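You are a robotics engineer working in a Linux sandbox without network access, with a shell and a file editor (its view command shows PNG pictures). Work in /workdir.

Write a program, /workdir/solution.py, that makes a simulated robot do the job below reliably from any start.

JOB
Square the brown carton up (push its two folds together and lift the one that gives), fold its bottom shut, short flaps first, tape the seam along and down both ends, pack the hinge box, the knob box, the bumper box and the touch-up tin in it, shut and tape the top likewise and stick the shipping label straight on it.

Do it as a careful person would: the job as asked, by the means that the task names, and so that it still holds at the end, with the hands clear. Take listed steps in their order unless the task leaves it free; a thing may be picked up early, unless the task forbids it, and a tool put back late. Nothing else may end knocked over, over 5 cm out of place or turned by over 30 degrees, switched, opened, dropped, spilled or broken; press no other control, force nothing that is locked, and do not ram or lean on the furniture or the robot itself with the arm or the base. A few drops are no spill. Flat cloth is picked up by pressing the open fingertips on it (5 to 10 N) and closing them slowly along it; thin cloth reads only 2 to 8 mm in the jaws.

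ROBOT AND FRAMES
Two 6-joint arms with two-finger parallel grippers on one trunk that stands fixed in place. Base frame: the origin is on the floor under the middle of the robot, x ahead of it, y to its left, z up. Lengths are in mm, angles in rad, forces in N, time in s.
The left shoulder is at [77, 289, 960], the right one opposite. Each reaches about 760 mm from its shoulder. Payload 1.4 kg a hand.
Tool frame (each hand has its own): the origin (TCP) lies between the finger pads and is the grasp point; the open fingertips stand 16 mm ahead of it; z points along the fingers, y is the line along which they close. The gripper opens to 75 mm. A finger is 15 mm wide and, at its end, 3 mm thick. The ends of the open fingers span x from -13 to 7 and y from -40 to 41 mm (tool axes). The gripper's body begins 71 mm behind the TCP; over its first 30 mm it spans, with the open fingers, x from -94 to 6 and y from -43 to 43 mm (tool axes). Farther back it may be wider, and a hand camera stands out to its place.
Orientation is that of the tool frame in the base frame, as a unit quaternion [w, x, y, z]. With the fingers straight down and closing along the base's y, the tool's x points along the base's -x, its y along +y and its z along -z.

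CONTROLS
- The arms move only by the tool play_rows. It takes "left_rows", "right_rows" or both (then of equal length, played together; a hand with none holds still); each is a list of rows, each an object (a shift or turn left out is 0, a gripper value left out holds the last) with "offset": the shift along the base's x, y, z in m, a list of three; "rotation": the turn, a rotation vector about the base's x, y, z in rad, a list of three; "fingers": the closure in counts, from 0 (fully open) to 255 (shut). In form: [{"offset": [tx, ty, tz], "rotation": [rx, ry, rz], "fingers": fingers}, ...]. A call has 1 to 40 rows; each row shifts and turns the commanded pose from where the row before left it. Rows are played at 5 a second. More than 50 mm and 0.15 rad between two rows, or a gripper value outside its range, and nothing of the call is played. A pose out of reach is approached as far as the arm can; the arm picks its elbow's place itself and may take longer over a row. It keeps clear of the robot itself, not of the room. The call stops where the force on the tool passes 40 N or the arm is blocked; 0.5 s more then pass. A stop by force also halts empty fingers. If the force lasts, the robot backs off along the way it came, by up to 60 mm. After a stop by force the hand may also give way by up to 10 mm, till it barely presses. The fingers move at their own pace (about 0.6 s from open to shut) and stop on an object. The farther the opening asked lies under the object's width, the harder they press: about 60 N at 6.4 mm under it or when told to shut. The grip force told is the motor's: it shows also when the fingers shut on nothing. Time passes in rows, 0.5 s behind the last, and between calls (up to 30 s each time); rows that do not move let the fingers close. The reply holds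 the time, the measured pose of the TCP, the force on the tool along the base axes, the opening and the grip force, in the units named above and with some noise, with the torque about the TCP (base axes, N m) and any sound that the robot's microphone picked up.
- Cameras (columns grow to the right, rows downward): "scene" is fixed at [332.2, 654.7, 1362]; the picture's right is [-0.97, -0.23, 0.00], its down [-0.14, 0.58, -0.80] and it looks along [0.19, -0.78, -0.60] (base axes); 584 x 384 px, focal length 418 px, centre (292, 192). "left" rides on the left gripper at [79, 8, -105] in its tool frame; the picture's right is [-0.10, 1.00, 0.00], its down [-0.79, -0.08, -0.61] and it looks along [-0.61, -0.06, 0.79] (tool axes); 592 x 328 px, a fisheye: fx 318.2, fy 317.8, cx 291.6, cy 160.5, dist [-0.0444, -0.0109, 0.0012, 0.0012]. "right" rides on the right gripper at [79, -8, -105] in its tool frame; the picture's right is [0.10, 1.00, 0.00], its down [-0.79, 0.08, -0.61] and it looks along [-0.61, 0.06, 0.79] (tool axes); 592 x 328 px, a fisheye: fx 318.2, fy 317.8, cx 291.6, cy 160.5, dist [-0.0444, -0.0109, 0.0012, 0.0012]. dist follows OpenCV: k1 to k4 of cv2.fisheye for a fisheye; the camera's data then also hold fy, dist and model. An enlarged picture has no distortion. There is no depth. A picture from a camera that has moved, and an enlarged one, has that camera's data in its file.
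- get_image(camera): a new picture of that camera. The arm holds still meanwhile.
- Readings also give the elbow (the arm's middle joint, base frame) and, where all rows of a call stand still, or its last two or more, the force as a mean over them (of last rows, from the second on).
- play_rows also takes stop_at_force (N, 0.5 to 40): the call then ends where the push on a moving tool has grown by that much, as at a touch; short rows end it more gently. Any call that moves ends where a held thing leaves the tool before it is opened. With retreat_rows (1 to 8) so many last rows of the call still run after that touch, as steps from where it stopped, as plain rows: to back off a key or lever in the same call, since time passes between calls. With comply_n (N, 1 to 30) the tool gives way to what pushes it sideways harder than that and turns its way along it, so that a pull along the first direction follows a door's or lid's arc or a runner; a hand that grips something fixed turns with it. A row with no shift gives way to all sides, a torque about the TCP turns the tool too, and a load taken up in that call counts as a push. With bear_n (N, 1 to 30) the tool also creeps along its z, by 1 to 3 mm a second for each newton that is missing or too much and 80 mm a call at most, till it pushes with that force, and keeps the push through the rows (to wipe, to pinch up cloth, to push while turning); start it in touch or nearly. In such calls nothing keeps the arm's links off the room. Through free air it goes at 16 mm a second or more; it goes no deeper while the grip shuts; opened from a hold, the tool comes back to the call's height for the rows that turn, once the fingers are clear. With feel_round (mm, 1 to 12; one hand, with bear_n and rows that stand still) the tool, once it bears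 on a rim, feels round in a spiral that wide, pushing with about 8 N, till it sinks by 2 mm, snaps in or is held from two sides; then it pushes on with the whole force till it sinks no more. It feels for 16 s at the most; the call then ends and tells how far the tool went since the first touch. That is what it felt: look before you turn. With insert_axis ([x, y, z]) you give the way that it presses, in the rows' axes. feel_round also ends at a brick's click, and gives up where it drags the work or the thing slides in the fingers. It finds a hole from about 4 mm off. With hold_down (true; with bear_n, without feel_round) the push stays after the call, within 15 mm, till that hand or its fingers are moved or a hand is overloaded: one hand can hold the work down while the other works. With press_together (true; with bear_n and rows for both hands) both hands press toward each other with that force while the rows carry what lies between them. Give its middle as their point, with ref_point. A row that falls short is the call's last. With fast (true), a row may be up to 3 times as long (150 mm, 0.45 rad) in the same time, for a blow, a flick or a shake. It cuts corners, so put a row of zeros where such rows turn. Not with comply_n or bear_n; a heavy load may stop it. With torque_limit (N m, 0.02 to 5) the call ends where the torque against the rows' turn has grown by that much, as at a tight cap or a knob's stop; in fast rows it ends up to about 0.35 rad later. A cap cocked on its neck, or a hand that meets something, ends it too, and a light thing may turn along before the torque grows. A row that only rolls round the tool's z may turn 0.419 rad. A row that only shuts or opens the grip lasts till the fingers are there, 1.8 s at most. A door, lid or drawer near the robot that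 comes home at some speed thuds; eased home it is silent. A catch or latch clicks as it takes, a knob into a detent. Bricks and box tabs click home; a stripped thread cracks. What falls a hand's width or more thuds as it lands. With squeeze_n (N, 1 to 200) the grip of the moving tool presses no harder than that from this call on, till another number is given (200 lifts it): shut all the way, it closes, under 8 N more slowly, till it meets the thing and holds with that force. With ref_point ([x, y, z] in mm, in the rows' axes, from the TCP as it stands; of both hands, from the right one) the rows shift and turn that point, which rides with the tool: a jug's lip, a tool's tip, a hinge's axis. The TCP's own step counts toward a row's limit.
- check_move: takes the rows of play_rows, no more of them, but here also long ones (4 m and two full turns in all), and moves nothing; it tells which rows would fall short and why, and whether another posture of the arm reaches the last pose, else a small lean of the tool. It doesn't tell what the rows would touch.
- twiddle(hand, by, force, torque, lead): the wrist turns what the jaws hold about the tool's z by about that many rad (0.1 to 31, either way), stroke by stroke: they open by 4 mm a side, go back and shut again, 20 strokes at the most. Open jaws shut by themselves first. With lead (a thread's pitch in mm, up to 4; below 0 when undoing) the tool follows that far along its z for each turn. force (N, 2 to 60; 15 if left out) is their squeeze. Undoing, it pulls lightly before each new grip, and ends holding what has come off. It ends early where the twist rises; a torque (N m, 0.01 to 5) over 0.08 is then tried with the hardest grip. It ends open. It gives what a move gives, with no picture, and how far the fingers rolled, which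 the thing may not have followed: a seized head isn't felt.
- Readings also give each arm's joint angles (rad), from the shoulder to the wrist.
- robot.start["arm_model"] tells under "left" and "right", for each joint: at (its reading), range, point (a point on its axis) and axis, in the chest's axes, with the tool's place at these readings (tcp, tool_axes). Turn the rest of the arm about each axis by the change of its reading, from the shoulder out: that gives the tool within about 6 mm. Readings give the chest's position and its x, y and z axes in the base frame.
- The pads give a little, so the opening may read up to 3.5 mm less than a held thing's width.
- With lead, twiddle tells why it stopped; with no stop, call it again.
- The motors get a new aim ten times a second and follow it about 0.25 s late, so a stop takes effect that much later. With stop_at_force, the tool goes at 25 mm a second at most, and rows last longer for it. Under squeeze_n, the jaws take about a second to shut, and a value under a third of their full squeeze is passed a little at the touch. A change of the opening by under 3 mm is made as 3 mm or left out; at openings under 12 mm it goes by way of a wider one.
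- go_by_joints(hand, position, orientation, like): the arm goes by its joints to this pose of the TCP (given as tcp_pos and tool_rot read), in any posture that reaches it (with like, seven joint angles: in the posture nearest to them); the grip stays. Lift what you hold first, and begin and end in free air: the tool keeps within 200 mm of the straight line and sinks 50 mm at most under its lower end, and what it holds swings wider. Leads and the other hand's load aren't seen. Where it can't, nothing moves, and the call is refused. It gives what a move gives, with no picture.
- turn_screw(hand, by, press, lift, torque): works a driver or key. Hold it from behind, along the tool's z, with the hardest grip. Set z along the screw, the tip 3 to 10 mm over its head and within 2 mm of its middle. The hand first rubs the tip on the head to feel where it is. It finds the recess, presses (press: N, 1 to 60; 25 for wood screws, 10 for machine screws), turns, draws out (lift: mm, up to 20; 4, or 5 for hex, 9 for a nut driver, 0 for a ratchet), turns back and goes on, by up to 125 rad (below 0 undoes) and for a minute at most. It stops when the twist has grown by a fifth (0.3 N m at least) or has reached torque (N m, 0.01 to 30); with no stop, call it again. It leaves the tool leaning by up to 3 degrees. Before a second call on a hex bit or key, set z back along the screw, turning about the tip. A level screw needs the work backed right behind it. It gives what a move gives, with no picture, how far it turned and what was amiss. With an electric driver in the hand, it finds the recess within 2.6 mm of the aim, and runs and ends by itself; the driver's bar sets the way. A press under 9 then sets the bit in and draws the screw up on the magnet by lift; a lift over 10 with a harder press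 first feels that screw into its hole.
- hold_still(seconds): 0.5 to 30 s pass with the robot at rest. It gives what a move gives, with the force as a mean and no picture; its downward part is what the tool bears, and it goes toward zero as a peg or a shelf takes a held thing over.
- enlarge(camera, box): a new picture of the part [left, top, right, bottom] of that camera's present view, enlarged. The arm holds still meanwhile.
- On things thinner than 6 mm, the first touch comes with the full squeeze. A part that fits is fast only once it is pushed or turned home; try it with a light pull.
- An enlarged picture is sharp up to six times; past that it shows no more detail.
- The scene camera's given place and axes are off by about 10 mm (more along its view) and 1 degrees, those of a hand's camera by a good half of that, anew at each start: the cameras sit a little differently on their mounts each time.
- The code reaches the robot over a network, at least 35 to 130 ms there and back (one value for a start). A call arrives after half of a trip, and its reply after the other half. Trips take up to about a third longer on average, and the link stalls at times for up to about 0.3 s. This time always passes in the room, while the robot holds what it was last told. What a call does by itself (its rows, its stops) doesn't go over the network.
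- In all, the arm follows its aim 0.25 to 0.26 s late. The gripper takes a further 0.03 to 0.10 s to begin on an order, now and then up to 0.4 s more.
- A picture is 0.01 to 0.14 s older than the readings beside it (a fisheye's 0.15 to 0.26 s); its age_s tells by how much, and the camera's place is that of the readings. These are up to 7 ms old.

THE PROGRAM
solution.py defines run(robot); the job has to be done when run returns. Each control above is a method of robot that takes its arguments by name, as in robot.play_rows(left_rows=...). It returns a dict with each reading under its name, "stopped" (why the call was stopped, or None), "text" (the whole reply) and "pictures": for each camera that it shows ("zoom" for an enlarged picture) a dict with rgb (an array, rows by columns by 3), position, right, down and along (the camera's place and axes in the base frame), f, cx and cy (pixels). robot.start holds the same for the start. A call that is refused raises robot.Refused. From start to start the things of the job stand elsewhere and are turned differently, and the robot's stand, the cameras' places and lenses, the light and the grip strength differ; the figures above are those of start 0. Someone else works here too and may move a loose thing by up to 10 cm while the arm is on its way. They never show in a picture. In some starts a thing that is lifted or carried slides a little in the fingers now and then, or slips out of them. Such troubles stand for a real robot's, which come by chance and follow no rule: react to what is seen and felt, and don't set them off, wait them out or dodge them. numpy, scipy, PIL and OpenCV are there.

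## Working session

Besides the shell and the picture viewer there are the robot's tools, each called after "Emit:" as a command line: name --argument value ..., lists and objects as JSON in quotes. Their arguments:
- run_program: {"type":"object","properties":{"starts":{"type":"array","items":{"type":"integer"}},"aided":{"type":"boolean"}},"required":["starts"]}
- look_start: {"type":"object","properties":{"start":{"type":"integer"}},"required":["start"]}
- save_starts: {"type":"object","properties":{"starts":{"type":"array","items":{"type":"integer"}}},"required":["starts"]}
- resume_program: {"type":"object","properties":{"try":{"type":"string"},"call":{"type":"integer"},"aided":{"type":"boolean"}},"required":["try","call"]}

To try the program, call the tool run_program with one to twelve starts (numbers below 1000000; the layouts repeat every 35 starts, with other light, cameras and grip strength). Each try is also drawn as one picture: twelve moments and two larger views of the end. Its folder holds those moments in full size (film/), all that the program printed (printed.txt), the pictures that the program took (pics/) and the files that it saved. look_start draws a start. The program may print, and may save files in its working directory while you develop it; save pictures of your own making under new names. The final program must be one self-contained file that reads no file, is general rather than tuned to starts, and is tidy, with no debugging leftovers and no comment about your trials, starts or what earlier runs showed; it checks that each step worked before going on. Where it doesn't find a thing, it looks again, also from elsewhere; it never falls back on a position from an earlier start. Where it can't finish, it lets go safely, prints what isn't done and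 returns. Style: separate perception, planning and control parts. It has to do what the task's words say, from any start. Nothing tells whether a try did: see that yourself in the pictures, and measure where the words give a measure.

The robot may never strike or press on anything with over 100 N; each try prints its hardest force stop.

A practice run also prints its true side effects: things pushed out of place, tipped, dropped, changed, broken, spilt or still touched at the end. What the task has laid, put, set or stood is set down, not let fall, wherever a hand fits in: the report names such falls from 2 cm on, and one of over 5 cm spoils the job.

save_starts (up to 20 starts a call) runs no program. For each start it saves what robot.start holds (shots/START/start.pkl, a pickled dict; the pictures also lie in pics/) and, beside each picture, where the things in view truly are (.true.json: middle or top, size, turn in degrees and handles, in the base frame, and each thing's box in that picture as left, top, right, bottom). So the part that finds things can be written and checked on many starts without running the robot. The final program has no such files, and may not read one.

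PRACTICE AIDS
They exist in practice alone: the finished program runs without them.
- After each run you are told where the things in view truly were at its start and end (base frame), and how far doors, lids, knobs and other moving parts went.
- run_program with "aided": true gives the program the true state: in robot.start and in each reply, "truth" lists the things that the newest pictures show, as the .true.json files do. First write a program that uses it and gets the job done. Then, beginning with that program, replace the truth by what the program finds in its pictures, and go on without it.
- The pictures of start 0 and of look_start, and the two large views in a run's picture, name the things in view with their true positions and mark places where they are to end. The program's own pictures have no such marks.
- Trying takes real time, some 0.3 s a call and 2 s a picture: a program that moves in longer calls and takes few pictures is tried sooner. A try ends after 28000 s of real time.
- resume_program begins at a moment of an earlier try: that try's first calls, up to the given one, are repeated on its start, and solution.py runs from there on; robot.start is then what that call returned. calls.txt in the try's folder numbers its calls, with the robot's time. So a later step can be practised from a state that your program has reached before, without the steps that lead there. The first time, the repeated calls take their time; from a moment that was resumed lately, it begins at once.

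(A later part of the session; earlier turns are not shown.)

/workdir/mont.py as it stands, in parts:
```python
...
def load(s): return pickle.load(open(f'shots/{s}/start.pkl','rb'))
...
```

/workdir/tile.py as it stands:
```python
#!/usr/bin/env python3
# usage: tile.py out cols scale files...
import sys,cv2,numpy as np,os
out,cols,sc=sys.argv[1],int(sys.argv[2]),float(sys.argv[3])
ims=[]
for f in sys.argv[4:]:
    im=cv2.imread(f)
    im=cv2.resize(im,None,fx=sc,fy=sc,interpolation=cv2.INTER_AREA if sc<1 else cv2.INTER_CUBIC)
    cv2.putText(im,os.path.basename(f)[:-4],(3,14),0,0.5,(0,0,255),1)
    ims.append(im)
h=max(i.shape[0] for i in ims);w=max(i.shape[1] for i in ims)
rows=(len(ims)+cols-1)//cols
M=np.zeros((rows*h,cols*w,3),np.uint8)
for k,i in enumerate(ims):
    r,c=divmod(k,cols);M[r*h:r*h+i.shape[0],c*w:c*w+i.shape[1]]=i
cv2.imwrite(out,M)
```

```bash
cd /workdir; cat src/30_see.py src/35_find.py src/40_plan.py
```

```text
# ----------------------------------------------------------------------------
# Perception: pictures, colours and outlines
# ----------------------------------------------------------------------------

# A tint is log(red / green) and log(green / blue), taken against the table's grey.
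# A colour is a sector of tints: its hue, the spread of hue (degrees), and its least and greatest depth.
COLOURS = {"card": (56, 17, 0.19, 0.62), "tape": (58, 14, 0.58, 9), "red": (10, 20, 0.45, 9),
           "blue": (-130, 28, 0.25, 9), "green": (136, 28, 0.25, 9), "yellow": (81, 8, 0.5, 9)}


class View:
    """One picture, with the camera's lens and its place as read."""

    def __init__(self, picture, camera):
        self.camera, self.rgb = camera, picture["rgb"]
        self.read_pose = Pose(picture["position"], Rotation.from_matrix(
            np.column_stack([picture["right"], picture["down"], picture["along"]])).as_matrix())
        self.pose = self.read_pose
        self.focal = vec(picture["f"], picture.get("fy", picture["f"]))
        self.centre = vec(picture["cx"], picture["cy"])
        self.angles = np.linspace(0, 1.3, 400)
        if "dist" in picture:
            self.radii = self.angles * np.polyval([*picture["dist"][::-1], 1], self.angles ** 2)
        else:
            self.radii = np.tan(self.angles)
        self.colour = cv2.GaussianBlur(self.rgb.astype(np.float32), (0, 0), 0.7) + 4
        self.tint = -np.diff(np.log(self.colour), axis=2)
        sample = self.tint[::3, ::3][(self.colour[::3, ::3].min(2) > 60) & (self.colour[::3, ::3].max(2) < 250)]
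        grey = sample[np.linalg.norm(sample - (0.02, 0.08), axis=1) < 0.19]
        self.tint -= np.median(grey, axis=0) if len(grey) > 50 else (0.02, 0.1)
        self.depth, self.hue = cv2.cartToPolar(self.tint[..., 0], self.tint[..., 1], angleInDegrees=True)
        self.hidden = np.zeros(self.depth.shape, np.uint8)
        self.posture = None

    def project(self, points):
        local = self.pose.inverse()(np.atleast_2d(points))
        off = np.hypot(local[:, 0], local[:, 1]) + 1e-9
        radius = np.interp(np.arctan2(off, local[:, 2]), self.angles, self.radii)
        return self.centre + self.focal * local[:, :2] * (radius / off)[:, None]

    def rays(self, pixels):
        """Unit directions of pixels, in the camera's axes."""
        plane = (np.atleast_2d(pixels) - self.centre) / self.focal
        radius = np.hypot(*plane.T) + 1e-9
        angle = np.interp(radius, self.radii, self.angles)
        return np.column_stack([plane * (np.sin(angle) / radius)[:, None], np.cos(angle)])

    def hide(self, spheres):
        """Mark what lies behind spheres as not seen."""
        local = self.pose.inverse()(spheres[:, :3])
        for pixel, point, radius in zip(self.project(spheres[:, :3]), local, spheres[:, 3]):
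            if point[2] > radius:
                size = self.focal[0] * radius / np.linalg.norm(point)
                cv2.circle(self.hidden, tuple(map(int, pixel)), int(size * 1.1), 1, -1)

    def hide_fingers(self, tool, width, margin):
        """Mark the hand's own fingers and body, and some pixels round them, as not seen."""
        body = list(itertools.product((-94, -20), np.linspace(-60, 60, 7), (-57, -100)))
        fingers = [[(x, side * (width / 2 + y), z) for z, xs, ys in ((16, (6.5, -9), (0, 3.5)), (-30, (6.5, -55), (0, 10)),
                                                                     (-66, (6.5, -94), (0, 29))) for x in xs for y in ys]
                   for side in (-1, 1)]
        for points in fingers + [body]:
            hull = cv2.convexHull(self.project(tool(points)).astype(np.int32))
            cv2.fillConvexPoly(self.hidden, hull, 1)
            cv2.polylines(self.hidden, [hull], True, 1, 2 * margin)

    def patch(self, colour, solids, reach):
        """The blots of a colour that lie mostly within some mm of the solids."""
        mask = self.mask(colour).astype(np.uint8)
        mask = cv2.morphologyEx(mask, cv2.MORPH_OPEN, np.ones((3, 3))) if colour == "card" else mask
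        count, labels = cv2.connectedComponents(mask)
        rows, columns = (index[::7] for index in np.nonzero(mask))
        near = ray_gaps(self.pose.p, self.rays(np.column_stack([columns, rows])) @ self.pose.R.T, solids) < reach
        return (np.bincount(labels[rows, columns], near - 0.5, count) > 0)[labels]

    def mask(self, colour):
        hue, spread, least, most = COLOURS[colour]
        return (np.abs(wrap(self.hue - hue)) < spread) & (self.depth > least) & (self.depth < most)

    def outline(self, mask, spacing=4):
        """Pixels on a mask's border where it stands against plain, light ground."""
        soft = cv2.GaussianBlur(mask.astype(np.float32), (0, 0), 1.5)
        contours, _ = cv2.findContours((soft > 0.5).astype(np.uint8), cv2.RETR_LIST, cv2.CHAIN_APPROX_NONE)
        points = np.vstack([c[::spacing, 0] for c in contours if len(c) > 25] + [np.zeros((0, 2))])
        outward = np.column_stack([sampled(soft, points - step) - sampled(soft, points + step) for step in np.eye(2)])
        outward /= np.linalg.norm(outward, axis=1, keepdims=True) + 1e-9
        depths = np.array([sampled(self.depth, points + k * outward) for k in range(-2, 5)])
        share = np.clip((depths[:6] - depths[6]) / np.maximum(depths[0] - depths[6], 0.01), 0, 1)
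        light = np.minimum(*[sampled(self.colour[..., 1], points + k * outward) for k in (3, 5)])
        plain = (depths[6] < 0.13) & (depths[0] > 0.27) & (light > 78) & (sampled(self.hidden, points) == 0)
        return (points + (share.sum(0) - 2.5)[:, None] * outward)[plain]


def sampled(image, pixels):
    """An image's values at pixels (column, row); not a number beyond its border."""
    return ndimage.map_coordinates(image, np.asarray(pixels).T[::-1], float, order=1, cval=np.nan)


def ray_gaps(origins, directions, solids):
    """By how much (mm) each ray passes outside the nearest solid; below 0 it goes through one."""
    gaps = np.full(len(directions), np.inf)
    moments = cross(directions, origins)
    for solid in solids:
        edges, count = solid[1:], len(solid) - 1
        lever = np.abs(cross(solid[0], edges) @ directions.T - edges @ moments.T)
        bulk = np.abs(cross(edges[:, None], edges).reshape(-1, 3) @ directions.T).reshape(count, count, -1).sum(1)
        scale = np.sqrt(np.maximum((edges ** 2).sum(1)[:, None] - (edges @ directions.T) ** 2, 1e-9))
        gaps = np.minimum(gaps, ((lever - bulk) / scale).max(0))
    return gaps


def fit(residuals, guess, spread, scales=(12, 8, 5, 3, 2, 1.5, 1.5), start=None):
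    """Robust least squares near a guess, ever stricter; gives the estimate and its uncertainty."""
    guess, spread = np.array(guess, float), np.array(spread, float)
    x = np.zeros(len(guess)) if start is None else (start - guess) / spread
    for scale in scales:
        errors = residuals(guess + x * spread)
        slopes = np.array([residuals(guess + (x + step) * spread) - errors for step in np.eye(len(x)) / 100]) * 100
        weighted = slopes / (1 + (errors / scale) ** 2) ** 2 / (scale + 1) ** 2
        information = weighted @ slopes.T + np.eye(len(x))
        x = x - np.linalg.solve(information, weighted @ errors + x)
    return guess + x * spread, spread * np.sqrt(np.diag(np.linalg.inv(information)))


# ----------------------------------------------------------------------------
# Perception: finding the things
# ----------------------------------------------------------------------------

CELL = 4.0
GRID = np.dstack(np.meshgrid(np.arange(60, 860, CELL), np.arange(-600, 680, CELL), indexing="ij"))


def table_map(views, colour, height):
    """For each place at a height: the share of the views that show the colour there, less those that show ground."""
    points = np.column_stack([GRID.reshape(-1, 2), np.full(GRID.size // 2, height)])
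    votes, seen = np.zeros(len(points)), np.full(len(points), 0.5)
    for view in views:
        ground = (view.depth < 0.13) & (view.colour[..., 1] > 78)
        image = (view.mask(colour).astype(np.float32) - ground) * (view.hidden == 0)
        vote = np.nan_to_num(sampled(image, view.project(points)))
        votes, seen = votes + vote, seen + np.abs(vote)
    return (votes / seen).reshape(GRID.shape[:2]).astype(np.float32)


def best_rectangle(votes, size, step=5):
    """Place, yaw and mean vote of the rectangle that covers most votes."""
    half = int(np.hypot(*size) / 2 / CELL) + 1
    offsets = np.dstack(np.mgrid[-half:half + 1, -half:half + 1]) * CELL
    found = []
    for yaw in range(-180, 0, step):
        inside = (np.abs(offsets @ rz(yaw)[:2, :2]) < np.divide(size, 2)).all(2)
        score = cv2.filter2D(votes, -1, inside / inside.sum(), borderType=cv2.BORDER_CONSTANT)
        found.append((score.max(), yaw, *GRID.reshape(-1, 2)[score.argmax()]))
    score, yaw, x, y = max(found)
    return vec(x, y), yaw, score


def lying_solids(place, corner=FLAT):
    return [block(*panel) for panel in carton_panels(lying_carton(*place, corner), corner)]


def guess_flat_carton(views):
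    """Rough x, y and yaw of the flat carton's lower long wall, or None."""
    middle, yaw, score = best_rectangle(table_map(views, "card", TABLE + 10), (LENGTH + WIDTH, WALL + 2 * FLAP))
    if score < 0.3:
        return None
    darkness = []
    for turned in (yaw, yaw + 180):
        sheet = Pose((*middle, TABLE + 12), rz(turned))
        lines = [sheet([(along, y, 0) for along in range(-62, -8)]) for y in (-115, -95, -75, 75, 95, 115)]
        dips = []
        for view, line in itertools.product(views, lines):
            pixels = view.project(line)
            if (sampled(view.depth, pixels) > 0.2).all():
                light = sampled(view.colour[..., 1], pixels)
                dips.append((np.minimum(light[:-12], light[12:]) / light[6:-6]).max())
        darkness.append(np.mean(dips + [1]))
    yaw += 180 * int(np.argmax(darkness))
    return vec(*(middle - WIDTH / 2 * vec(cosd(yaw), sind(yaw))), yaw)


def finger_corners(views):
    """Pixels of the two open fingers' corners, from pictures of one hand with changing ground."""
    light = np.percentile([view.colour.max(2) for view in views], 80, axis=0)
    probe = copy.copy(views[0])
    probe.pose = camera_mount(probe.camera)
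    corners = []
    for column, row in probe.project(FINGER_CORNERS).astype(int):
        window = light[row - 50:row + 60, column - 45:column + 45]
        dark = window < (np.percentile(window, 3) + np.median(window[:40])) / 2
        labels = cv2.connectedComponents(dark.astype(np.uint8))[1]
        rows, columns = np.nonzero(labels == np.bincount(labels[dark]).argmax())
        corners.append((columns[rows < rows.min() + 4].mean() + column - 45, np.sort(rows)[:5].mean() + row - 50.5))
    return np.array(corners)


def calibrate(views, place):
    """The arms' errors and the flat carton's place with which all hand pictures agree best, and the misfit."""
    solids = lying_solids(place)
    rays = [view.rays(view.outline(view.patch("card", solids, 30), 7)) for view in views]
    tips = {}
    for hand in SIDE:
        own = [view for view in views if view.camera == hand]
        tips[hand] = own[0].rays(finger_corners(own))

    def residuals(x):
        builds = {hand: Build(hand, errors) for hand, errors in zip(SIDE, x[3:].reshape(2, -1))}
        cameras = [builds[view.camera].tool(*view.posture) @ builds[view.camera].mount for view in views]
        gaps = ray_gaps(np.repeat([camera.p for camera in cameras], list(map(len, rays)), axis=0),
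                        np.vstack([ray @ camera.R.T for ray, camera in zip(rays, cameras)]), lying_solids(x[:3]))
        misses = [cross(tips[hand], builds[hand].mount.inverse()(FINGER_CORNERS)) for hand in SIDE]
        return np.r_[gaps, np.tile(np.ravel(misses) / 2, 80)]

    x, _ = fit(residuals, np.r_[place, Build.USUAL, Build.USUAL], np.r_[30, 30, 8, Build.SPREAD, Build.SPREAD],
               (40, 30, 20, 12, 8, 5, 3, 2, 2, 2))
    misfit = np.percentile(np.abs(residuals(x)[:sum(map(len, rays))]), 70)
    return x[:3], dict(zip(SIDE, x[3:].reshape(2, -1))), misfit


class Eyes:
    """Takes pictures and gives them their true places."""

    def __init__(self, robot, hands):
        self.robot, self.hands = robot, hands
        self.scene_error = Pose()

    def look(self, camera):
        if camera != "scene":
            self.hands.wait(0.5)
        view = View(self.robot.get_image(camera=camera)["pictures"][camera], camera)
        if camera == "scene":
            view.pose = self.scene_error @ view.read_pose
        else:
            arm = self.hands[camera]
            view.posture = (arm.q, arm.torques)
            view.pose = arm.pose @ arm.build.mount
            view.hide_fingers(arm.pose, arm.width, 22 if arm.build.errors is Build.USUAL else 7)
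        for hand in SIDE:
            if hand != camera:
                view.hide(self.hands[hand].spheres + (0, 0, 0, 12))
        return view


# ----------------------------------------------------------------------------
# Planning: free ways for an arm
# ----------------------------------------------------------------------------

FIXTURES = [(Pose((650, 0, TABLE - 100)), (950, 3000, 200)), (Pose((0, 0, 775)), (240, 900, 200))]


def clearance(spheres, other, obstacles):
    """Least distance from an arm's spheres to those of the other arm and to boxes."""
    return min([sphere_gap(spheres, other)] + [box_gap(spheres, *box) for box in obstacles])


def find_way(arm, other, obstacles, start, goal):
    """Closely spaced joint angles from start to goal that keep an arm clear of all else."""
    def room(q):
        return clearance(placed(arm.build.seat, arm_spheres(arm.hand, q, arm.width, arm.held)), other,
                         obstacles + FIXTURES)

    def between(a, b, step):
        return np.linspace(a, b, int(np.abs((b - a) * (1, 1, 1, 0.6, 0.5, 0.4)).max() / step) + 2)

    def free(a, b):
        return all(room(q) > min(25, *(gap + 25 * np.abs(q - end).max() for end, gap in ends))
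                   for q in random.permutation(between(a, b, 0.06)))

    random = np.random.default_rng(0)
    ends = [(q, room(q) - 4) for q in (start, goal)]
    low, high = JOINT_RANGE[:, 0] + (0.1, 0.1, 0.5, 0.1, 0.25, 0.1), JOINT_RANGE[:, 1] - (0.1, 0.1, 0.1, 0.1, 0.25, 0.1)
    for attempt in range(600):
        scatter = random.normal(size=(2, 6)) * min(0.7, attempt / 120)
        lift = vec(0, -1, -0.3, 0.5, 0, 0) * min(0.6, attempt / 15)
        stops = np.clip(np.linspace(start, goal, 9)[[1, 7]] + lift + scatter, low, high)
        legs = [start, *stops, goal] if attempt else [start, goal]
        if all(free(a, b) for a, b in zip(legs, legs[1:])):
            return np.vstack([[start]] + [between(a, b, 0.03)[1:] for a, b in zip(legs, legs[1:])])
    raise Failure(f"there is no free way for the {arm.hand} arm")
```

```bash
cd /workdir; cat src/50_control.py src/60_job.py exp/dev.py exp/e16.py dry.py
```

```text
# ----------------------------------------------------------------------------
# Control
# ----------------------------------------------------------------------------

class Aim:
    """Where a tool is to be, with what force it is to push there, and how its fingers are to stand."""

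    def __init__(self, pose, force=(0, 0, 0), fingers=None):
        self.pose, self.force, self.fingers = pose, np.array(force, float), fingers

    def blend(self, other, t):
        return Aim(self.pose.blend(other.pose, t), self.force + t * (other.force - self.force), other.fingers)


class Arm:
    """One arm's readings and command, which leads the aim by the joints' friction and give."""

    def __init__(self, hand, reply):
        self.hand = hand
        self.build = Build(hand)
        self.contact = vec(0, 0, TIP)
        self.load = (vec(0, 0, 0), 0.0)
        self.held = ()
        self.read(reply)
        self.restart()

    def read(self, reply):
        w, x, y, z = reply[self.hand + "_tool_rot"]
        self.reading = Pose(reply[self.hand + "_tcp_pos"], Rotation.from_quat([x, y, z, w]).as_matrix())
        self.q = arm_joints(self.hand, self.reading)[0]
        self.width = reply[self.hand + "_width"]
        self.force = np.array(reply[self.hand + "_ft_force"], float)

    def restart(self):
        """Go on from where the arm is, as the robot does at the start and after a stop."""
        self.command, self.sense, self.trim = self.reading, np.zeros(6), np.zeros(6)
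        self.aim = Aim(self.pose)

    def rebuild(self, errors):
        before = self.pose
        self.build = Build(self.hand, errors)
        self.aim = Aim(self.pose @ before.inverse() @ self.aim.pose)

    @property
    def torques(self):
        """What the gears bear (N m)."""
        return weight_torques(self.hand, self.q) - JOINT_STIFFNESS * (arm_joints(self.hand, self.command)[0] - self.q)

    @property
    def pose(self):
        return self.build.tool(self.q, self.torques)

    @property
    def tip(self):
        return self.pose((0, 0, TIP))

    @property
    def spheres(self):
        return placed(self.build.seat, arm_spheres(self.hand, self.build.joints(self.pose)[0], self.width, self.held))

    def joints_for(self, pose):
        q, margin = self.build.joints(pose)
        if margin < -0.05:
            raise Failure(f"the {self.hand} hand cannot reach {pose.p.round()}")
        return q

    def command_for(self, aim):
        """Advance to the next aim and give the pose to command for it."""
        q = self.joints_for(aim.pose)
        self.sense = np.clip(self.sense + (q - self.build.joints(self.aim.pose)[0]) / 0.003, -1, 1)
        self.aim = aim
        weight = weight_torques(self.hand, q)
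        effort = (joint_torques(self.hand, q, self.contact, aim.force)
                  + joint_torques(self.hand, q, self.load[0], self.load[1] * EZ))
        lead = self.sense * (JOINT_LAG + JOINT_LAG_PER_NM * np.abs(effort - weight)) + effort / JOINT_STIFFNESS
        q = q + lead + self.trim - self.build.twist(weight - JOINT_STIFFNESS * lead)
        q = np.clip(q, JOINT_RANGE[:, 0] + 0.03, JOINT_RANGE[:, 1] - 0.03)
        q[2] = max(q[2], FOREARM_BEND + 0.2)
        return arm_chain(self.hand, q)[0]

    def correct(self):
        """Lead the joints on by what they still lack."""
        lack = self.build.joints(self.aim.pose)[0] - self.build.joints(self.pose)[0]
        self.trim = np.clip(self.trim + 0.9 * lack * (self.sense == np.sign(lack)), -0.03, 0.03)
        self.sense = np.where(np.abs(lack) > 0.002, np.sign(lack), self.sense)


class Hands:
    """Moves both arms along aims."""

    def __init__(self, robot):
        self.robot = robot
        self.arms = {hand: Arm(hand, robot.start) for hand in SIDE}
        self.left, self.right = self.arms["left"], self.arms["right"]

    def __getitem__(self, hand):
        return self.arms[hand]

    def move(self, speed=180.0, rest=0, options=None, **paths):
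        """Take each named hand through its aims (or poses) at a speed in mm/s; paths run in step."""
        paths = {hand: [a if isinstance(a, Aim) else Aim(a) for a in (path if isinstance(path, list) else [path])]
                 for hand, path in paths.items()}
        rows = {hand: [] for hand in paths}
        last = {hand: self[hand].aim for hand in paths}
        for index in range(max(map(len, paths.values()))):
            goals = {hand: path[min(index, len(path) - 1)] for hand, path in paths.items()}
            count = 1
            for hand, goal in goals.items():
                distance, angle = last[hand].pose.gap(goal.pose)
                push = np.linalg.norm(goal.force - last[hand].force)
                count = max(count, 5 * max(distance, 250 * angle, 3 * push) / speed, angle / 0.135)
            count = int(np.ceil(count - 1e-6))
            for hand, goal in goals.items():
                rows[hand] += [last[hand].blend(goal, (k + 1) / count) for k in range(count)]
            last = goals
        return self.play({hand: aims + [aims[-1]] * rest for hand, aims in rows.items()}, options or {})

    def play(self, aims, options):
        """Play one aim a row; False if the robot stopped on the way."""
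        rows = {hand: [] for hand in aims}
        for together in zip(*aims.values()):
            commands = {hand: self[hand].command_for(aim) for hand, aim in zip(aims, together)}
            gaps = np.array([self[hand].command.gap(command) for hand, command in commands.items()])
            parts = int(max(1, np.ceil((gaps / (49.0, 0.149)).max())))
            for (hand, command), aim in zip(commands.items(), together):
                arm = self[hand]
                row = {"offset": ((command.p - arm.command.p) / parts / 1000).tolist(),
                       "rotation": (turn_vector(command.R @ arm.command.R.T) / parts).tolist()}
                if aim.fingers is not None:
                    row["fingers"] = int(np.clip(round(255 * (1 - aim.fingers / 75)), 0, 255))
                rows[hand] += [row] * parts
                arm.command = command
        for first in range(0, len(next(iter(rows.values()))), 40):
            reply = self.robot.play_rows(**{hand + "_rows": r[first:first + 40] for hand, r in rows.items()}, **options)
            for arm in self.arms.values():
                arm.read(reply)
            if reply["stopped"]:
                for arm in self.arms.values():
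                    arm.restart()
                return False
        return True

    def wait(self, seconds):
        reply = self.robot.hold_still(seconds=seconds)
        for arm in self.arms.values():
            arm.read(reply)

    def settle(self, *hands, within=1.5):
        """Bring free hands to their aims more exactly."""
        self.wait(0.5)
        for _ in range(3):
            off = [hand for hand in hands if np.linalg.norm(
                self[hand].pose(self[hand].contact) - self[hand].aim.pose(self[hand].contact)) > within]
            if not off:
                return
            for hand in off:
                self[hand].correct()
            self.play({hand: [self[hand].aim] * 2 for hand in off}, {})

    def travel(self, hand, goal, obstacles, fingers=None, speed=230.0):
        """Take a hand to a pose along a way that keeps clear of the obstacles and the other arm."""
        arm = self[hand]
        way = find_way(arm, self[OTHER[hand]].spheres, obstacles,
                       arm.build.joints(arm.aim.pose)[0], arm.joints_for(goal))
        poses = [arm.build.seat @ arm_chain(hand, q)[0] for q in way]
        steps = [max(np.multiply(a.gap(b), (1, 340))) for a, b in zip(poses, poses[1:])]
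        along = np.cumsum([0] + steps)
        marks = np.interp(np.linspace(0, along[-1], int(along[-1] * 5 / speed) + 2), along, range(len(poses)))[1:-1]
        path = [poses[int(mark)].blend(poses[int(mark) + 1], mark % 1) for mark in marks] + [goal]
        arm.trim = np.zeros(6)
        if not self.play({hand: [Aim(pose, fingers=fingers) for pose in path + [goal]]}, {}):
            raise Failure(f"the {hand} arm met something on its way")

    def grip(self, squeeze=200.0, **widths):
        """Set the opening (mm) of the named hands."""
        aims = {hand: [Aim(self[hand].aim.pose, self[hand].aim.force, width)] * 3 for hand, width in widths.items()}
        return self.play(aims, {"squeeze_n": squeeze})


# ----------------------------------------------------------------------------
# The job
# ----------------------------------------------------------------------------

SURVEY = {"left": [(0.6, 0.34, 1.73, 1.25, 1.26, 0.25), (-0.47, 0.4, 2.34, 0.97, 0.55, 1.07),
                   (0.35, -0.03, 1.05, 1.14, 1.19, 1.76), (0.6, -0.22, 2.32, 0.59, 2.11, -0.25),
                   (0.47, 0.46, 1.67, 1.36, 2.2, -1.28), (0.33, 0.17, 2.08, 0.23, 1.17, -1.85),
                   (-0.16, 0.32, 1.7, 1.14, 1.34, -1.42), (-0.36, 0.01, 1.32, 1.27, 1.83, -1.03)],
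          "right": [(-0.16, -0.13, 2.57, 0.03, 0.38, 1.82), (0.46, 1.12, 0.93, 1.39, 0.45, 1.79),
                    (-0.35, 0.34, 2.4, 1.16, 0.47, 0.67), (0.78, 0.45, 1.67, 1.12, 1.83, 0.46),
                    (0.58, -0.11, 1.57, 0.72, 2.22, -0.9), (0.8, 0.5, 1.77, 0.78, 2.04, -1.66),
                    (0.12, 0.32, 1.92, 0.57, 0.86, -1.27), (-0.32, 0.71, 1.41, 1.21, 0.6, -1.81)]}
REST = {"left": (-0.35, -0.25, 1.75, 1.3, 1.4, -0.3), "right": (-0.1, -0.25, 1.75, 1.3, 1.5, -0.1)}


class Job:
    """What the steps share: the hands, the eyes and where the things are."""

    def __init__(self, robot):
        self.hands = Hands(robot)
        self.eyes = Eyes(robot, self.hands)
        self.obstacles = {"things": (Pose((600, 0, TABLE)), (900, 1500, 170)),
                          "leaflet": (Pose((760, 250, 900), ry(20)), (150, 700, 500))}
        self.place = None

    def travel(self, hand, goal, fingers=None, **options):
        self.hands.travel(hand, goal, list(self.obstacles.values()), fingers, **options)

    def take_posture(self, hand, q):
        self.travel(hand, self.hands[hand].build.seat @ arm_chain(hand, q)[0], 75)

    def rest(self, hand):
        self.take_posture(hand, REST[hand])


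def survey(job):
    """Look at the flat carton from many postures, to learn where it is and how the arms are built."""
    views = []
    job.rest("right")
    for hand in SIDE:
        for q in SURVEY[hand] + [REST[hand]]:
            job.take_posture(hand, q)
            views.append(job.eyes.look(hand))
    place = guess_flat_carton(views)
    if place is None:
        raise Failure("no flat carton is to be seen")
    job.place, errors, misfit = calibrate(views, place)
    for hand in SIDE:
        job.hands[hand].rebuild(errors[hand])
    for view in views:
        build = job.hands[view.camera].build
        view.pose = build.tool(*view.posture) @ build.mount
    log("CAL", job.place, misfit, *[(e / Build.SPREAD) for e in errors.values()])
    return views


# ---- development harness
import pickle, time, json, os, traceback
np.set_printoptions(linewidth=250,suppress=True,precision=1)
DRY=False
class Proxy:
    def __init__(s,robot,n0=0): s._r=robot; s.n=n0; s.start=robot.start; s.Refused=robot.Refused; s.last=robot.start; s.T={}; s._t(robot.start)
    def _t(s,r):
        s.now={t['name'].replace('brown carton ',''):t for t in r.get('truth',[])}; s.T.update(s.now)
    def __getattr__(s,k):
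        f=getattr(s._r,k)
        def g(**kw):
            r=f(**kw); s.n+=1; s._t(r)
            if 'time_s' in r: s.last=r
            if r['stopped']: log('  STOP',s.n,r['stopped'])
            for l in r['text'].split('\n'):
                if k=='play_rows' and not l.startswith(('time_s','left_','right_','chest','left joints','right joints','stops so')): log('  TEXT',s.n,l)
            if k!='play_rows' and r.get('pictures'): s.pic=r['pictures']
            return r
        return g
_lf=[]; _S={}
def log(*a):
    if not _lf: _lf.append(open('log.txt','w'))
    print(*a,file=_lf[0],flush=True)
def abbr(n): return ''.join(w[0] for w in n.split()).upper()
def tline(T):
    c=T.get('brown carton')
    return ' '.join(f"{abbr(n)}={t['now']:.0f}" for n,t in sorted(T.items(),key=lambda x:x[0].split()[::-1]) if 'now' in t)+(f" C={c['centre']} yaw {c['yaw']} tilt {c['tilt']}" if c else '')
def TL(tag=''): log(f"  T#{_S['robot'].n}",tag,tline(_S['robot'].now))
class _P(pickle.Pickler):
    def persistent_id(s,o): return 'robot' if type(o) is Proxy else None
class _U(pickle.Unpickler):
    def persistent_load(s,i): return _S['robot']
    def find_class(s,m,n): return globals()[n] if n in globals() and not m.startswith(('numpy','scipy')) else super().find_class(m,n)
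def save(tag=None):
    r=_S['robot']
    with open(f'st/{r.n}.pkl','wb') as f: _P(f).dump((_S['job'],r.T))
    if tag: log(f"== {tag} at call {r.n} t{r.last['time_s']}")
_play=Hands.play
def play(self,aims,options):
    ok=_play(self,aims,options); r=self.robot
    for h in aims:
        a=self[h]; log(f"#{r.n} t{r.last['time_s']} {h[0]} aim",a.aim.pose(a.contact),'err',a.pose(a.contact)-a.aim.pose(a.contact),np.degrees(turn_vector(a.pose.R@a.aim.pose.R.T)),'F',a.force,'w',a.width)
    save(); return ok
Hands.play=play
_look=Eyes.look
def look(self,*a,**k):
    v=_look(self,*a,**k); r=self.robot; p=dict(r.pic.get('zoom') if v.camera not in r.pic else r.pic[v.camera]); p['rgb']=cv2.imencode('.png',p['rgb'])[1]
    pickle.dump((p,v.camera,v.pose.p,v.pose.R,v.posture,cv2.imencode('.png',v.hidden)[1],r.now),open(f'st/v{r.n:04d}.pkl','wb')); v.n=r.n; save(); return v
Eyes.look=look
def snap(cam='scene',tag=''):
    robot=_S['robot']; r=robot.get_image(camera=cam); TL(tag)
    cv2.imwrite(f'st/{robot.n:03d}_{cam}_{tag}.png',r['pictures'][cam]['rgb'][...,::-1]); return robot.now
def zoomat(P,rad=200,tag=''):
    robot=_S['robot']; pic=robot.start['pictures']['scene']
    d=np.array(P,float)-pic['position']; z=d@pic['along']; u,v=pic['cx']+pic['f']*(d@pic['right'])/z,pic['cy']+pic['f']*(d@pic['down'])/z; s=rad*pic['f']/z
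    r=robot.enlarge(camera='scene',box=[int(max(0,u-s*1.52)),int(max(0,v-s)),int(min(584,u+s*1.52)),int(min(384,v+s))]); TL(tag)
    cv2.imwrite(f'st/{robot.n:03d}_z_{tag}.png',r['pictures']['zoom']['rgb'][...,::-1]); return robot.now
def setup(robot):
    import sys,types
    if __name__ not in sys.modules or not hasattr(sys.modules[__name__],'Arm'):
        m=sys.modules.setdefault(__name__,types.ModuleType(__name__)); m.__dict__.update({k:v for k,v in globals().items() if isinstance(v,type)})
    os.makedirs('st',exist_ok=True)
    robot=_S['robot']=Proxy(robot,RESUME[1] if RESUME else 0); job=Job(robot)
    if RESUME:
        n=RESUME[1]
        while not os.path.exists(f'/workdir/runs/{RESUME[0]}/st/{n}.pkl'): n-=1; assert n>0
        old,T=_U(open(f'/workdir/runs/{RESUME[0]}/st/{n}.pkl','rb')).load(); robot.T={**T,**robot.T}
        for o,w in [(old,job),(old.eyes,job.eyes),(old.hands,job.hands)]+[(old.hands[h],job.hands[h]) for h in SIDE]:
            for k,v in w.__dict__.items(): o.__dict__.setdefault(k,v)
        job=old
        robot.start['pictures']['scene']=pickle.load(open(f'/workdir/runs/{RESUME[0]}/st/scene.pkl','rb'))
    pickle.dump(robot.start['pictures']['scene'],open('st/scene.pkl','wb')); _S['job']=job
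    return robot,job
def run(robot):
    robot,job=setup(robot)
    try: main(robot,job,job.hands)
    except Exception: log('ERROR',traceback.format_exc()[-700:]); DRY and print(traceback.format_exc()[-700:])
def handzoom(hand,P,rad,tag=''):
    robot=_S['robot']; v=_S['job'].eyes.look(hand); u,w=v.project(P)[0]; s=rad*318/np.linalg.norm(np.array(P)-v.pose.p); rgb=v.rgb
    box=[int(max(0,u-s*1.5)),int(max(0,w-s)),int(min(592,u+s*1.5)),int(min(328,w+s))]
    if box[2]-box[0]>20 and box[3]-box[1]>20: rgb=robot.enlarge(camera=hand,box=box)['pictures']['zoom']['rgb']
    cv2.imwrite(f'st/{robot.n:03d}_{hand}z_{tag}.png',rgb[...,::-1])
def gl():
    t=_S['robot'].now.get('red tape gun')
    if t: log('   gun',t['centre'],t['yaw'],t['tilt'],t['handles'])
def gauge():
    job=_S['job']
    if not hasattr(job,'gauge'): job.gauge=Pose((419.85,163.57,0),rz(-88.84))@Pose((425,155,0),rz(-90)).inverse()
    return job.gauge
def true_carton(look=True):
    """frame with +z toward the designated bottom"""
    r=_S['robot']
    if look and not DRY: r.get_image(camera='scene')
    T=r.T if DRY else r.now; th=next((T[n]['now'] for n in ('left wall','right wall') if n in T),None) or 180-T['back wall']['now']
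    P=carton_panels(Pose(),th); a=[];b=[]
    for i,n in enumerate(('front','right','back','left')):
        w='brown carton' if i==0 else n+' wall'
        if w in T: a.append(P[i][0].p); b.append(T[w]['centre'])
        for e,s in (('bottom',1),('top',-1)):
            if f'{n} {e} flap' in T and not DRY: a.append(P[i][0].p+s*EZ*P[i][1][2]/2); b.append(T[f'{n} {e} flap']['pivot'])
    a=np.array(a); b=np.array(b); R=Rotation.align_vectors(b-b.mean(0),a-a.mean(0))[0].as_matrix()
    C=gauge()@Pose(b.mean(0)-R@a.mean(0),R); log('  C',C.p,'x',C.R[:,0]*100,'z',C.R[:,2]*100,tline(T)); return C
def main(robot,job,H):
    Z=lambda t='': zoomat([430,30,860],230,t)
    C=true_carton()
    for h in SIDE: H[h].contact=vec(4,0,16)
    job.obstacles['carton']=(C,(248,178,275)); job.obstacles['things']=(Pose((600,0,TABLE)),(900,1500,110))
    B0=Pose(C.p,rz(C.yaw+90)); up=25
    def clamp(B,f,out=0):
        return {h:Aim(B@Pose((0,s*(123.7+out),up),ry(25)@rz(s*27)@rx(-90*s)@DOWN)@Pose(-H[h].contact),B.R@vec(0,-s*f,0)) for h,s in SIDE.items()}
    def path(Bs,f):
        c=[clamp(B,f) for B in Bs]; return {h:[x[h] for x in c] for h in SIDE}
    for h in SIDE: job.travel(h,clamp(B0,0,30)[h].pose,45)
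    H.move(**clamp(B0,0,8),speed=60); H.settle('left','right',within=3)
    H.move(**clamp(B0,0),speed=40); H.move(**clamp(B0,6),speed=40); Z(); save('clamped')
    W=vec(430,10,0)
    H.move(**path([B0.shifted((0,0,45)),Pose(W+(0,0,912),ry(25)),Pose(W+(0,0,922),ry(50))],6),speed=110); true_carton(); Z()
    H.move(**path([Pose(W+(0,0,915),ry(75)),Pose(W+(0,0,895),ry(90))],6),speed=110,rest=2); true_carton(); Z()
    E=Pose(W+(0,0,876),ry(90))
    H.move(**path([E],6),speed=40); H.move(**path([E],0),speed=40); H.move(**clamp(E,0,35),speed=60); true_carton(); Z(); save('end')
#!/usr/bin/env python3
"""Kinematic dry run of solution.py against a fake robot."""
import os,sys,pickle,runpy,re,glob,shutil,numpy as np
from scipy.spatial.transform import Rotation as Ro
shutil.rmtree('/tmp/dry',ignore_errors=True); os.makedirs('/tmp/dry'); os.chdir('/tmp/dry')
G=runpy.run_path('/workdir/solution.py'); G=G['run'].__globals__; S=G['_S']
class Fake:
    class Refused(Exception): pass
    def __init__(s):
        s.start=pickle.load(open('/workdir/shots/8/start.pkl','rb')); s.start['text']=''; s.start['stopped']=None; import json; s.rows=0
        if not G['RESUME']: s.start['truth']=sum([json.load(open(f))['things'] for f in glob.glob('/workdir/shots/8/pics/*.true.json')],[])
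    def __getattr__(s,k):
        def f(**kw):
            r=dict(s.start); r['pictures']=dict(r['pictures'],zoom=r['pictures']['scene'])
            s.rows+=max(len(kw.get('left_rows',[])),len(kw.get('right_rows',[])))
            for h,a in S['job'].hands.arms.items():
                q=a.build.joints(a.aim.pose)[0]; p=G['arm_chain'](h,q-a.build.twist(G['weight_torques'](h,q)))[0]
                r[h+'_tcp_pos']=p.p; r[h+'_tool_rot']=np.roll(Ro.from_matrix(p.R).as_quat(),1); r[h+'_width']=a.width if a.aim.fingers is None else a.aim.fingers
            return r
        return f
G['DRY']=True; worst={}
def j(self,pose):
    q,m=self.build.joints(pose); k=(S['robot'].n+1,self.hand)
    if m<0.08 and m<worst.get(k,(9,))[0]: worst[k]=(m,q,pose.p)
    return q
G['Arm'].joints_for=j
f=Fake(); G['run'](f)
for k,(m,q,p) in worst.items(): print('TIGHT',k,round(m,2),' '.join('%.2f'%x for x in q),p.round())
print('dry ok, rows',f.rows)
```

View /workdir/start0/pics/000_scene.png

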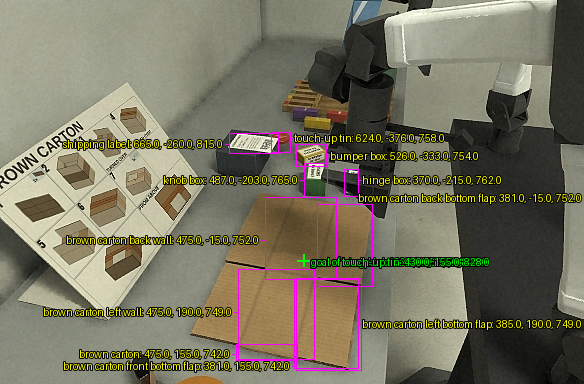

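```bash
cd /workdir; python3 - <<'E'
import json,glob
seen={}
for f in glob.glob('shots/8/pics/*.true.json'):
    d=json.load(open(f))
    for t in d['things']: seen[t['name']]=t
    print([k for k in d if k!='things'])
for n,t in seen.items(): print({k:v for k,v in t.items() if k!='box'})
E
ls runs | tail -5; tail -12 runs/031_start8/log.txt | cut -c1-220; ls runs/031_start8 runs/031_start8/st | head -40; cat exp/e8.py
```

```text
['time_s']
['time_s']
['time_s']
{'name': 'brown carton', 'centre': [425.0, 155.0, 742.0], 'size': [240.0, 101.0, 4.0], 'yaw': -90.0, 'tilt': 0, 'foot_top_z': [740.0, 743.0]}
{'name': 'hinge box', 'centre': [325.0, -199.0, 762.0], 'size': [85.0, 52.0, 45.0], 'yaw': -158.0, 'tilt': 0, 'foot_top_z': [740.0, 785.0]}
{'name': 'brown carton inside', 'top': [380.0, 155.0, 828.0], 'size': [228.0, 158.0], 'yaw': -90.0}
{'name': 'knob box', 'centre': [343.0, -383.0, 765.0], 'size': [75.0, 52.0, 50.0], 'yaw': -12.0, 'tilt': 0, 'foot_top_z': [740.0, 790.0]}
{'name': 'bumper box', 'centre': [368.0, -297.0, 754.0], 'size': [70.0, 45.0, 28.0], 'yaw': 104.0, 'tilt': 0, 'foot_top_z': [740.0, 768.0]}
{'name': 'touch-up tin', 'centre': [454.0, -314.0, 758.0], 'size': [54.0, 54.0, 36.0], 'yaw': -143.0, 'tilt': 0, 'foot_top_z': [740.0, 776.0]}
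{'name': 'shipping label', 'centre': [615.0, -260.0, 815.0], 'size': [76.0, 114.0, 0.0], 'yaw': -90.0, 'tilt': 0, 'foot_top_z': [814.0, 816.0]}
{'name': 'brown carton front bottom flap', 'centre': [331.0, 155.0, 742.0], 'handles': [[296.0, 194.0, 742.0]], 'moves': 'turns', 'axis': [0.0, 1.0, 0.0], 'pivot': [374.0, 155.0, 742.0], 'now': 0.0, 'shut_open': [90.0, 0.0]}
{'name': 'brown carton left bottom flap', 'centre': [335.0, 190.0, 749.0], 'handles': [[300.0, 163.0, 750.0]], 'moves': 'turns', 'axis': [0.0, -1.0, 0.03], 'pivot': [378.0, 190.0, 749.0], 'now': 0.0, 'shut_open': [90.0, 0.0]}
{'name': 'brown carton back bottom flap', 'centre': [331.0, -15.0, 752.0], 'handles': [[296.0, -54.0, 752.0]], 'moves': 'turns', 'axis': [0.0, -1.0, 0.0], 'pivot': [374.0, -15.0, 752.0], 'now': 0.0, 'shut_open': [90.0, 0.0]}
{'name': 'brown carton left wall', 'centre': [425.0, 190.0, 749.0], 'moves': 'turns', 'axis': [-1.0, 0.0, 0.0], 'pivot': [425.0, 105.0, 750.0], 'now': 2.0, 'shut_open': [90.0, 0.0]}
{'name': 'brown carton back wall', 'centre': [425.0, -15.0, 752.0], 'moves': 'turns', 'axis': [-1.0, 0.0, 0.0], 'pivot': [425.0, -135.0, 750.0], 'now': 178.0, 'shut_open': [90.0, 0.0]}
{'name': 'brown carton front top flap', 'centre': [519.0, 155.0, 742.0], 'handles': [[554.0, 155.0, 742.0]], 'moves': 'turns', 'axis': [0.0, -1.0, 0.0], 'pivot': [476.0, 155.0, 742.0], 'now': 0.0, 'shut_open': [90.0, 0.0]}
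{'name': 'brown carton left top flap', 'centre': [515.0, 190.0, 749.0], 'handles': [[550.0, 190.0, 749.0]], 'moves': 'turns', 'axis': [0.0, 1.0, -0.03], 'pivot': [472.0, 190.0, 749.0], 'now': 0.0, 'shut_open': [90.0, 0.0]}
{'name': 'brown carton back top flap', 'centre': [519.0, -15.0, 752.0], 'handles': [[554.0, -15.0, 752.0]], 'moves': 'turns', 'axis': [0.0, 1.0, 0.0], 'pivot': [476.0, -15.0, 752.0], 'now': 0.0, 'shut_open': [90.0, 0.0]}
{'name': 'red tape gun', 'centre': [444.0, 402.0, 769.0], 'size': [307.0, 125.0, 58.0], 'yaw': 5.0, 'tilt': 0, 'foot_top_z': [740.0, 798.0], 'handles': [[352.0, 377.0, 769.0]]}
027_start8
028_start8
029_start8
030_start8
031_start8
#99 t163.0 r aim [ 455.  -113.7  895. ] err [-2.4 -0.3 -8.1] [-0.9  0.1  0.5] F [-8.8 -3.8  0.2] w 45.2
  C [429.   11.4 889.1] x [  -1.2 -100.    -1.7] z [ -2.4  -1.6 100. ] BBF=0 LBF=-0 RBF=-0 BTF=0 LTF=-0 RTF=-0 BW=89 LW=91 RW=91 C=[344.0, 4.0, 887.0] yaw -92.0 tilt 89
  T#101  BBF=0 LBF=-0 RBF=-0 BTF=0 LTF=-0 RTF=-0 BW=89 LW=91 RW=91 C=[344.0, 4.0, 887.0] yaw -92.0 tilt 89
#102 t164.3 l aim [455.  133.7 876. ] err [-2.8  1.1 -0.8] [0.6 1.2 0. ] F [-0.4  7.4  4.7] w 44.9
#102 t164.3 r aim [ 455.  -113.7  876. ] err [-0.7 -0.4  0.8] [ 0.1  1.2 -0.1] F [-0.7 -7.   5.1] w 45.2
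#103 t165.5 l aim [455.  133.7 876. ] err [-3.5  0.3 -0.8] [ 0.4  1.3 -0.1] F [-1.7  0.4  3.7] w 44.9
#103 t165.5 r aim [ 455.  -113.7  876. ] err [-0.3 -0.4 -0.2] [ 0.6  0.8 -0.3] F [-1.7  0.1  2.3] w 45.2
#104 t166.7 l aim [455.  168.7 876. ] err [ 2.1 -0.3 -3.1] [0.2 0.3 0.4] F [-7.3 -4.6  1.5] w 44.9
#104 t166.7 r aim [ 455.  -148.7  876. ] err [ 1.7 -0.  -2.5] [-0.3  0.3 -0.4] F [-7.5  3.7  2.5] w 45.2
  C [428.3  10.8 876.3] x [   0.9 -100.     0. ] z [ -0.1  -0.  100. ] BBF=0 LBF=-0 RBF=-0 BTF=0 LTF=-0 RTF=-0 BW=90 LW=90 RW=90 C=[343.0, 3.0, 876.0] yaw -91.0 tilt 90
  T#106  BBF=0 LBF=-0 RBF=-0 BTF=0 LTF=-0 RTF=-0 BW=90 LW=90 RW=90 C=[343.0, 3.0, 876.0] yaw -91.0 tilt 90
== end at call 106 t166.7
runs/031_start8:
calls.txt
film
film.png
log.txt
pics
printed.txt
solution.py
st

runs/031_start8/st:
095_z_.png
098_z_.png
101_z_.png
102.pkl
103.pkl
104.pkl
106.pkl
106_z_.png
88.pkl
89.pkl
90.pkl
92.pkl
93.pkl
94.pkl
95.pkl
96.pkl
99.pkl
scene.pkl
ROL=vec(140,-50,0)
def gun_at(P,d,psi,eps=0):
    gx=-(cosd(psi)*d+sind(psi)*EZ); gy=-sind(psi)*d+cosd(psi)*EZ
    R=turn(d*np.radians(eps))@np.column_stack([gx,gy,np.cross(gx,gy)]); return Pose(P-R@ROL,R)
def run(robot):
    robot,H=setup(robot)
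    T=Pose((-75,-16,-3),ry(-20)@DOWN); G=Pose((444,402,769),rz(5)); g=G@T
    def gl(): log('   ',[(n,t) for n,t in robot.now.items() if 'tape' in n])
    H.move(left=Aim(g.shifted([-30,0,120]),fingers=60),right=Aim(at_tip([500,-115,850],rx(30)@DOWN),fingers=0))
    H.move(left=g,right=Aim(at_tip([500,-115,753],rx(30)@DOWN),(0,0,-10)),speed=80)
    H.grip(left=0); zoomat(robot,[444,402,769],150); gl()
    H.left.load=(T.inverse()([10,0,0]),4.0)
    H.move(left=g.shifted([0,0,130]),speed=80); zoomat(robot,[444,402,880],150); gl()
    d=rz(135)[:,0]; c=vec(470,120,753)
    H.left.contact=T.inverse()(ROL)
    def A(s,h,psi,f=0): return Aim(gun_at(c+s*d+h*EZ,d,psi)@T,(0,0,-f))
    H.move(left=[A(60,120,45),A(-75,50,75)],speed=150); zoomat(robot,[500,90,850],150); gl(); snap(robot,'left')
    H.move(left=[A(-75,13,75),A(-75,13,75,6)],speed=40); zoomat(robot,[500,90,790],80); gl()
    H.move(left=[A(-30,13,50,6),A(0,13,45,6)],speed=40); zoomat(robot,[470,120,790],100); gl(); snap(robot,'left')
    H.move(left=[A(75,13,45,6)],speed=40); zoomat(robot,[470,120,790],100); gl()
    for psi in (60,75,90,100):
        H.move(left=[A(75,13,psi,6)],speed=40); zoomat(robot,[440,150,790],70); gl()
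    snap(robot,'left')
    H.move(left=[A(85,50,70,0)],speed=40); zoomat(robot,[470,120,790],100); gl(); snap(robot,'left')
```

```bash
cd /workdir; ./tile.py v/a.png 2 1 runs/031_start8/st/*.png; cat exp/e13.py exp/e14.py exp/e15.py; cat exp/m.py
```

```text
def main(robot,job,H):
    x,y,yaw=job.place; L=Pose((x,y,TABLE),rz(yaw+90))@Pose((0,120,CARD))
    Z=lambda t='': zoomat([430,50,830],230,t)
    def th():
        T=robot.now
        return T['left wall']['now'] if 'left wall' in T else 180-T['back wall']['now'] if 'back wall' in T else 0
    W=14; H.left.contact=vec(-1,-3,16); H.right.contact=vec(-1,W/2+3,16)
    S=[0]
    def aim(h,P,R,F): return Aim(L.shifted([0,-S[0],0])@Pose(P,R)@Pose(-H[h].contact),L.R@vec(*F))
    def A(tilt,F=(0,0,0),dy=0,dz=0): return aim('left',(0,dy,6*sind(tilt)-CARD+dz),rx(-tilt)@DOWN,F)
    def K(a,tilt,F=(0,0,0),dy=0,dz=0): return aim('right',(0,-240-170*cosd(a)+dy,170*sind(a)+dz),rx(tilt)@DOWN,F)
    job.travel('left',A(25,dy=8,dz=100).pose,0); job.travel('right',K(2.1,30,dy=-8,dz=100).pose,W)
    H.move(left=A(25,dy=8,dz=12),right=K(2.1,30,dy=-8,dz=12),speed=120); H.settle('left','right')
    H.move(left=A(25,(0,0,-2),8),right=K(2.1,30,(0,0,-2),-8),speed=40,rest=2)
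    H.move(left=A(25,(0,-2,-2)),right=K(2.1,30,(0,2,-1.5)),speed=30,rest=2)
    H.move(left=A(25,(0,-6,-4)),right=K(2.1,30,(0,7,-1)),speed=30,rest=2)
    Z()
    for f in (7,10,13,16,20,24):
        H.move(left=A(25,(0,-f*.8,-4)),right=K(7,30,(0,f,0)),speed=40,rest=1); log('F',f,th())
        if th()>5: break
    def step(a):
        d=unit([0,240+170*cosd(a),-170*sind(a)]); f=np.interp(a,(12,35),(11,4)); S[0]=np.interp(a,(50,105),(0,125))
        return A(np.interp(a,(30,60,108),(25,28,52)),(0,-f*.8,np.interp(a,(30,50),(-3,-.5)))),K(a,np.interp(a,(10,90),(30,12)),f*d)
    for aa in ((12,),(18,),(25,35),(45,55,65),(75,85,95),(102,108)):
        s=[step(a) for a in aa]; H.move(left=[k[0] for k in s],right=[k[1] for k in s],speed=70); log('A',aa[-1],th())
    Z()
    if not DRY and th()<95: return
    H.move(right=K(110,12,(0,1,-7)),speed=60); save('pressed')
    H.move(left=[A(52,dy=50,dz=50),A(10,dy=190,dz=170)],speed=100); log('A',th())
    for aa in ((120,130),(138,146)):
        H.move(right=[K(a,12,(0,1,-5)) for a in aa],speed=60); log('A',aa[-1],th())
    Z()
    H.move(right=[K(a,12,(0,0,-f)) for a,f in ((135,3),(120,2),(105,1),(92,0))]+[K(90,12,dy=-30,dz=30)],speed=80); Z(); save('end')
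def main(robot,job,H):
    x,y,yaw=job.place; L=Pose((x,y,TABLE),rz(yaw+90))@Pose((0,120,CARD))
    Z=lambda t='': zoomat([430,50,830],230,t)
    def th():
        T=robot.now
        return T['left wall']['now'] if 'left wall' in T else 180-T['back wall']['now'] if 'back wall' in T else 0
    W=14; H.left.contact=vec(-1,-3,16); H.right.contact=vec(-1,W/2+3,16)
    S=[0]
    def aim(h,P,R,F): return Aim(L.shifted([0,-S[0],0])@Pose(P,R)@Pose(-H[h].contact),L.R@vec(*F))
    def A(tilt,F=(0,0,0),dy=0,dz=0): return aim('left',(0,dy,6*sind(tilt)-CARD+dz),rx(-tilt)@DOWN,F)
    def K(a,tilt,F=(0,0,0),dy=0,dz=0): return aim('right',(0,-240-170*cosd(a)+dy,170*sind(a)+dz),rx(tilt)@DOWN,F)
    Z()
    def step(a):
        d=unit([0,240+170*cosd(a),-170*sind(a)]); f=np.interp(a,(12,35),(11,4)); S[0]=np.interp(a,(55,105),(0,125))
        return A(np.interp(a,(30,60,108),(25,28,52)),(0,-f*.8,np.interp(a,(30,45),(-3,0))),dz=np.interp(a,(35,55),(0,10))),K(a,np.interp(a,(10,90),(30,12)),f*d)
    for aa in ((45,55,65),(75,85,95),(102,108)):
        s=[step(a) for a in aa]; H.move(left=[k[0] for k in s],right=[k[1] for k in s],speed=70); log('A',aa[-1],th())
    Z()
    if not DRY and th()<95: return
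    H.move(right=K(110,12,(0,1,-7)),speed=60); save('pressed')
    H.move(left=[A(52,dy=50,dz=50),A(10,dy=190,dz=170)],speed=100); log('A',th())
    for aa in ((120,130),(138,146)):
        H.move(right=[K(a,12,(0,1,-5)) for a in aa],speed=60); log('A',aa[-1],th())
    Z()
    H.move(right=[K(a,12,(0,0,-f)) for a,f in ((135,3),(120,2),(105,1),(92,0))]+[K(90,12,dy=-30,dz=30)],speed=80); Z(); save('end')
def main(robot,job,H):
    x,y,yaw=job.place; L=Pose((x,y,TABLE),rz(yaw+90))@Pose((0,120,CARD))
    Z=lambda t='': zoomat([430,50,830],230,t)
    def th():
        T=robot.now
        return T['left wall']['now'] if 'left wall' in T else 180-T['back wall']['now'] if 'back wall' in T else 0
    W=14; H.left.contact=vec(-1,-3,16); H.right.contact=vec(-1,W/2+3,16)
    S=[0]
    def aim(h,P,R,F): return Aim(L.shifted([0,-S[0],0])@Pose(P,R)@Pose(-H[h].contact),L.R@vec(*F))
    def A(tilt,F=(0,0,0),dy=0,dz=0): return aim('left',(0,dy,6*sind(tilt)-CARD+dz),rx(-tilt)@DOWN,F)
    def K(a,tilt,F=(0,0,0),dy=0,dz=0): return aim('right',(0,-240-170*cosd(a)+dy,170*sind(a)+dz),rx(tilt)@DOWN,F)
    Z()
    S[0]=125
    def free(tag):
        H.move(right=[K(a,12,(0,0,-f)) for a,f in ((120,2),(105,1),(92,0))]+[K(90,12,dy=-35,dz=0)],speed=80); log(tag,th()); H.wait(3); log('after 3',th())
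    H.wait(6); log('held',th()); free('F1'); H.wait(15); log('after 18',th()); save('end')
import glob
for f in sorted(glob.glob('/workdir/src/[0-8]*.py')): exec(open(f).read())
np.set_printoptions(linewidth=200,suppress=True,precision=2)
import json,pickle,sys
def truths(k): return {t['name']:t for f in glob.glob(f'/workdir/shots/{k}/pics/*.true.json') for t in json.load(open(f))['things']}
def flat_truth(T):
    t=T.get('brown carton inside') 
    if t: return np.r_[vec(*t['top'][:2])+45*vec(-sind(t['yaw']),cosd(t['yaw'])),t['yaw']]
    t=T['brown carton left wall']; yaw=np.degrees(np.arctan2(-t['axis'][1],-t['axis'][0]))-90
    return np.r_[vec(*t['centre'][:2])+35*vec(cosd(yaw),sind(yaw)),yaw]
def loadview(f):
    p,cam,P,R,post,hid,T=pickle.load(open(f,'rb')); p['rgb']=cv2.imdecode(p['rgb'],1); v=View(p,cam); v.pose=Pose(P,R); v.posture=post; v.hidden=cv2.imdecode(hid,0); v.T=T; v.n=int(f[-8:-4]); return v
def loadviews(run,a=0,b=9999): return [loadview(f) for f in sorted(glob.glob(f'/workdir/runs/{run}/st/v*.pkl')) if a<=int(f[-8:-4])<=b]
log=print
class _U(pickle.Unpickler):
    def persistent_load(s,i): return None
    def find_class(s,m,n): return globals()[n] if n in globals() and not m.startswith(('numpy','scipy')) else super().find_class(m,n)
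def loadjob(run,n): return _U(open(f'/workdir/runs/{run}/st/{n}.pkl','rb')).load()
```

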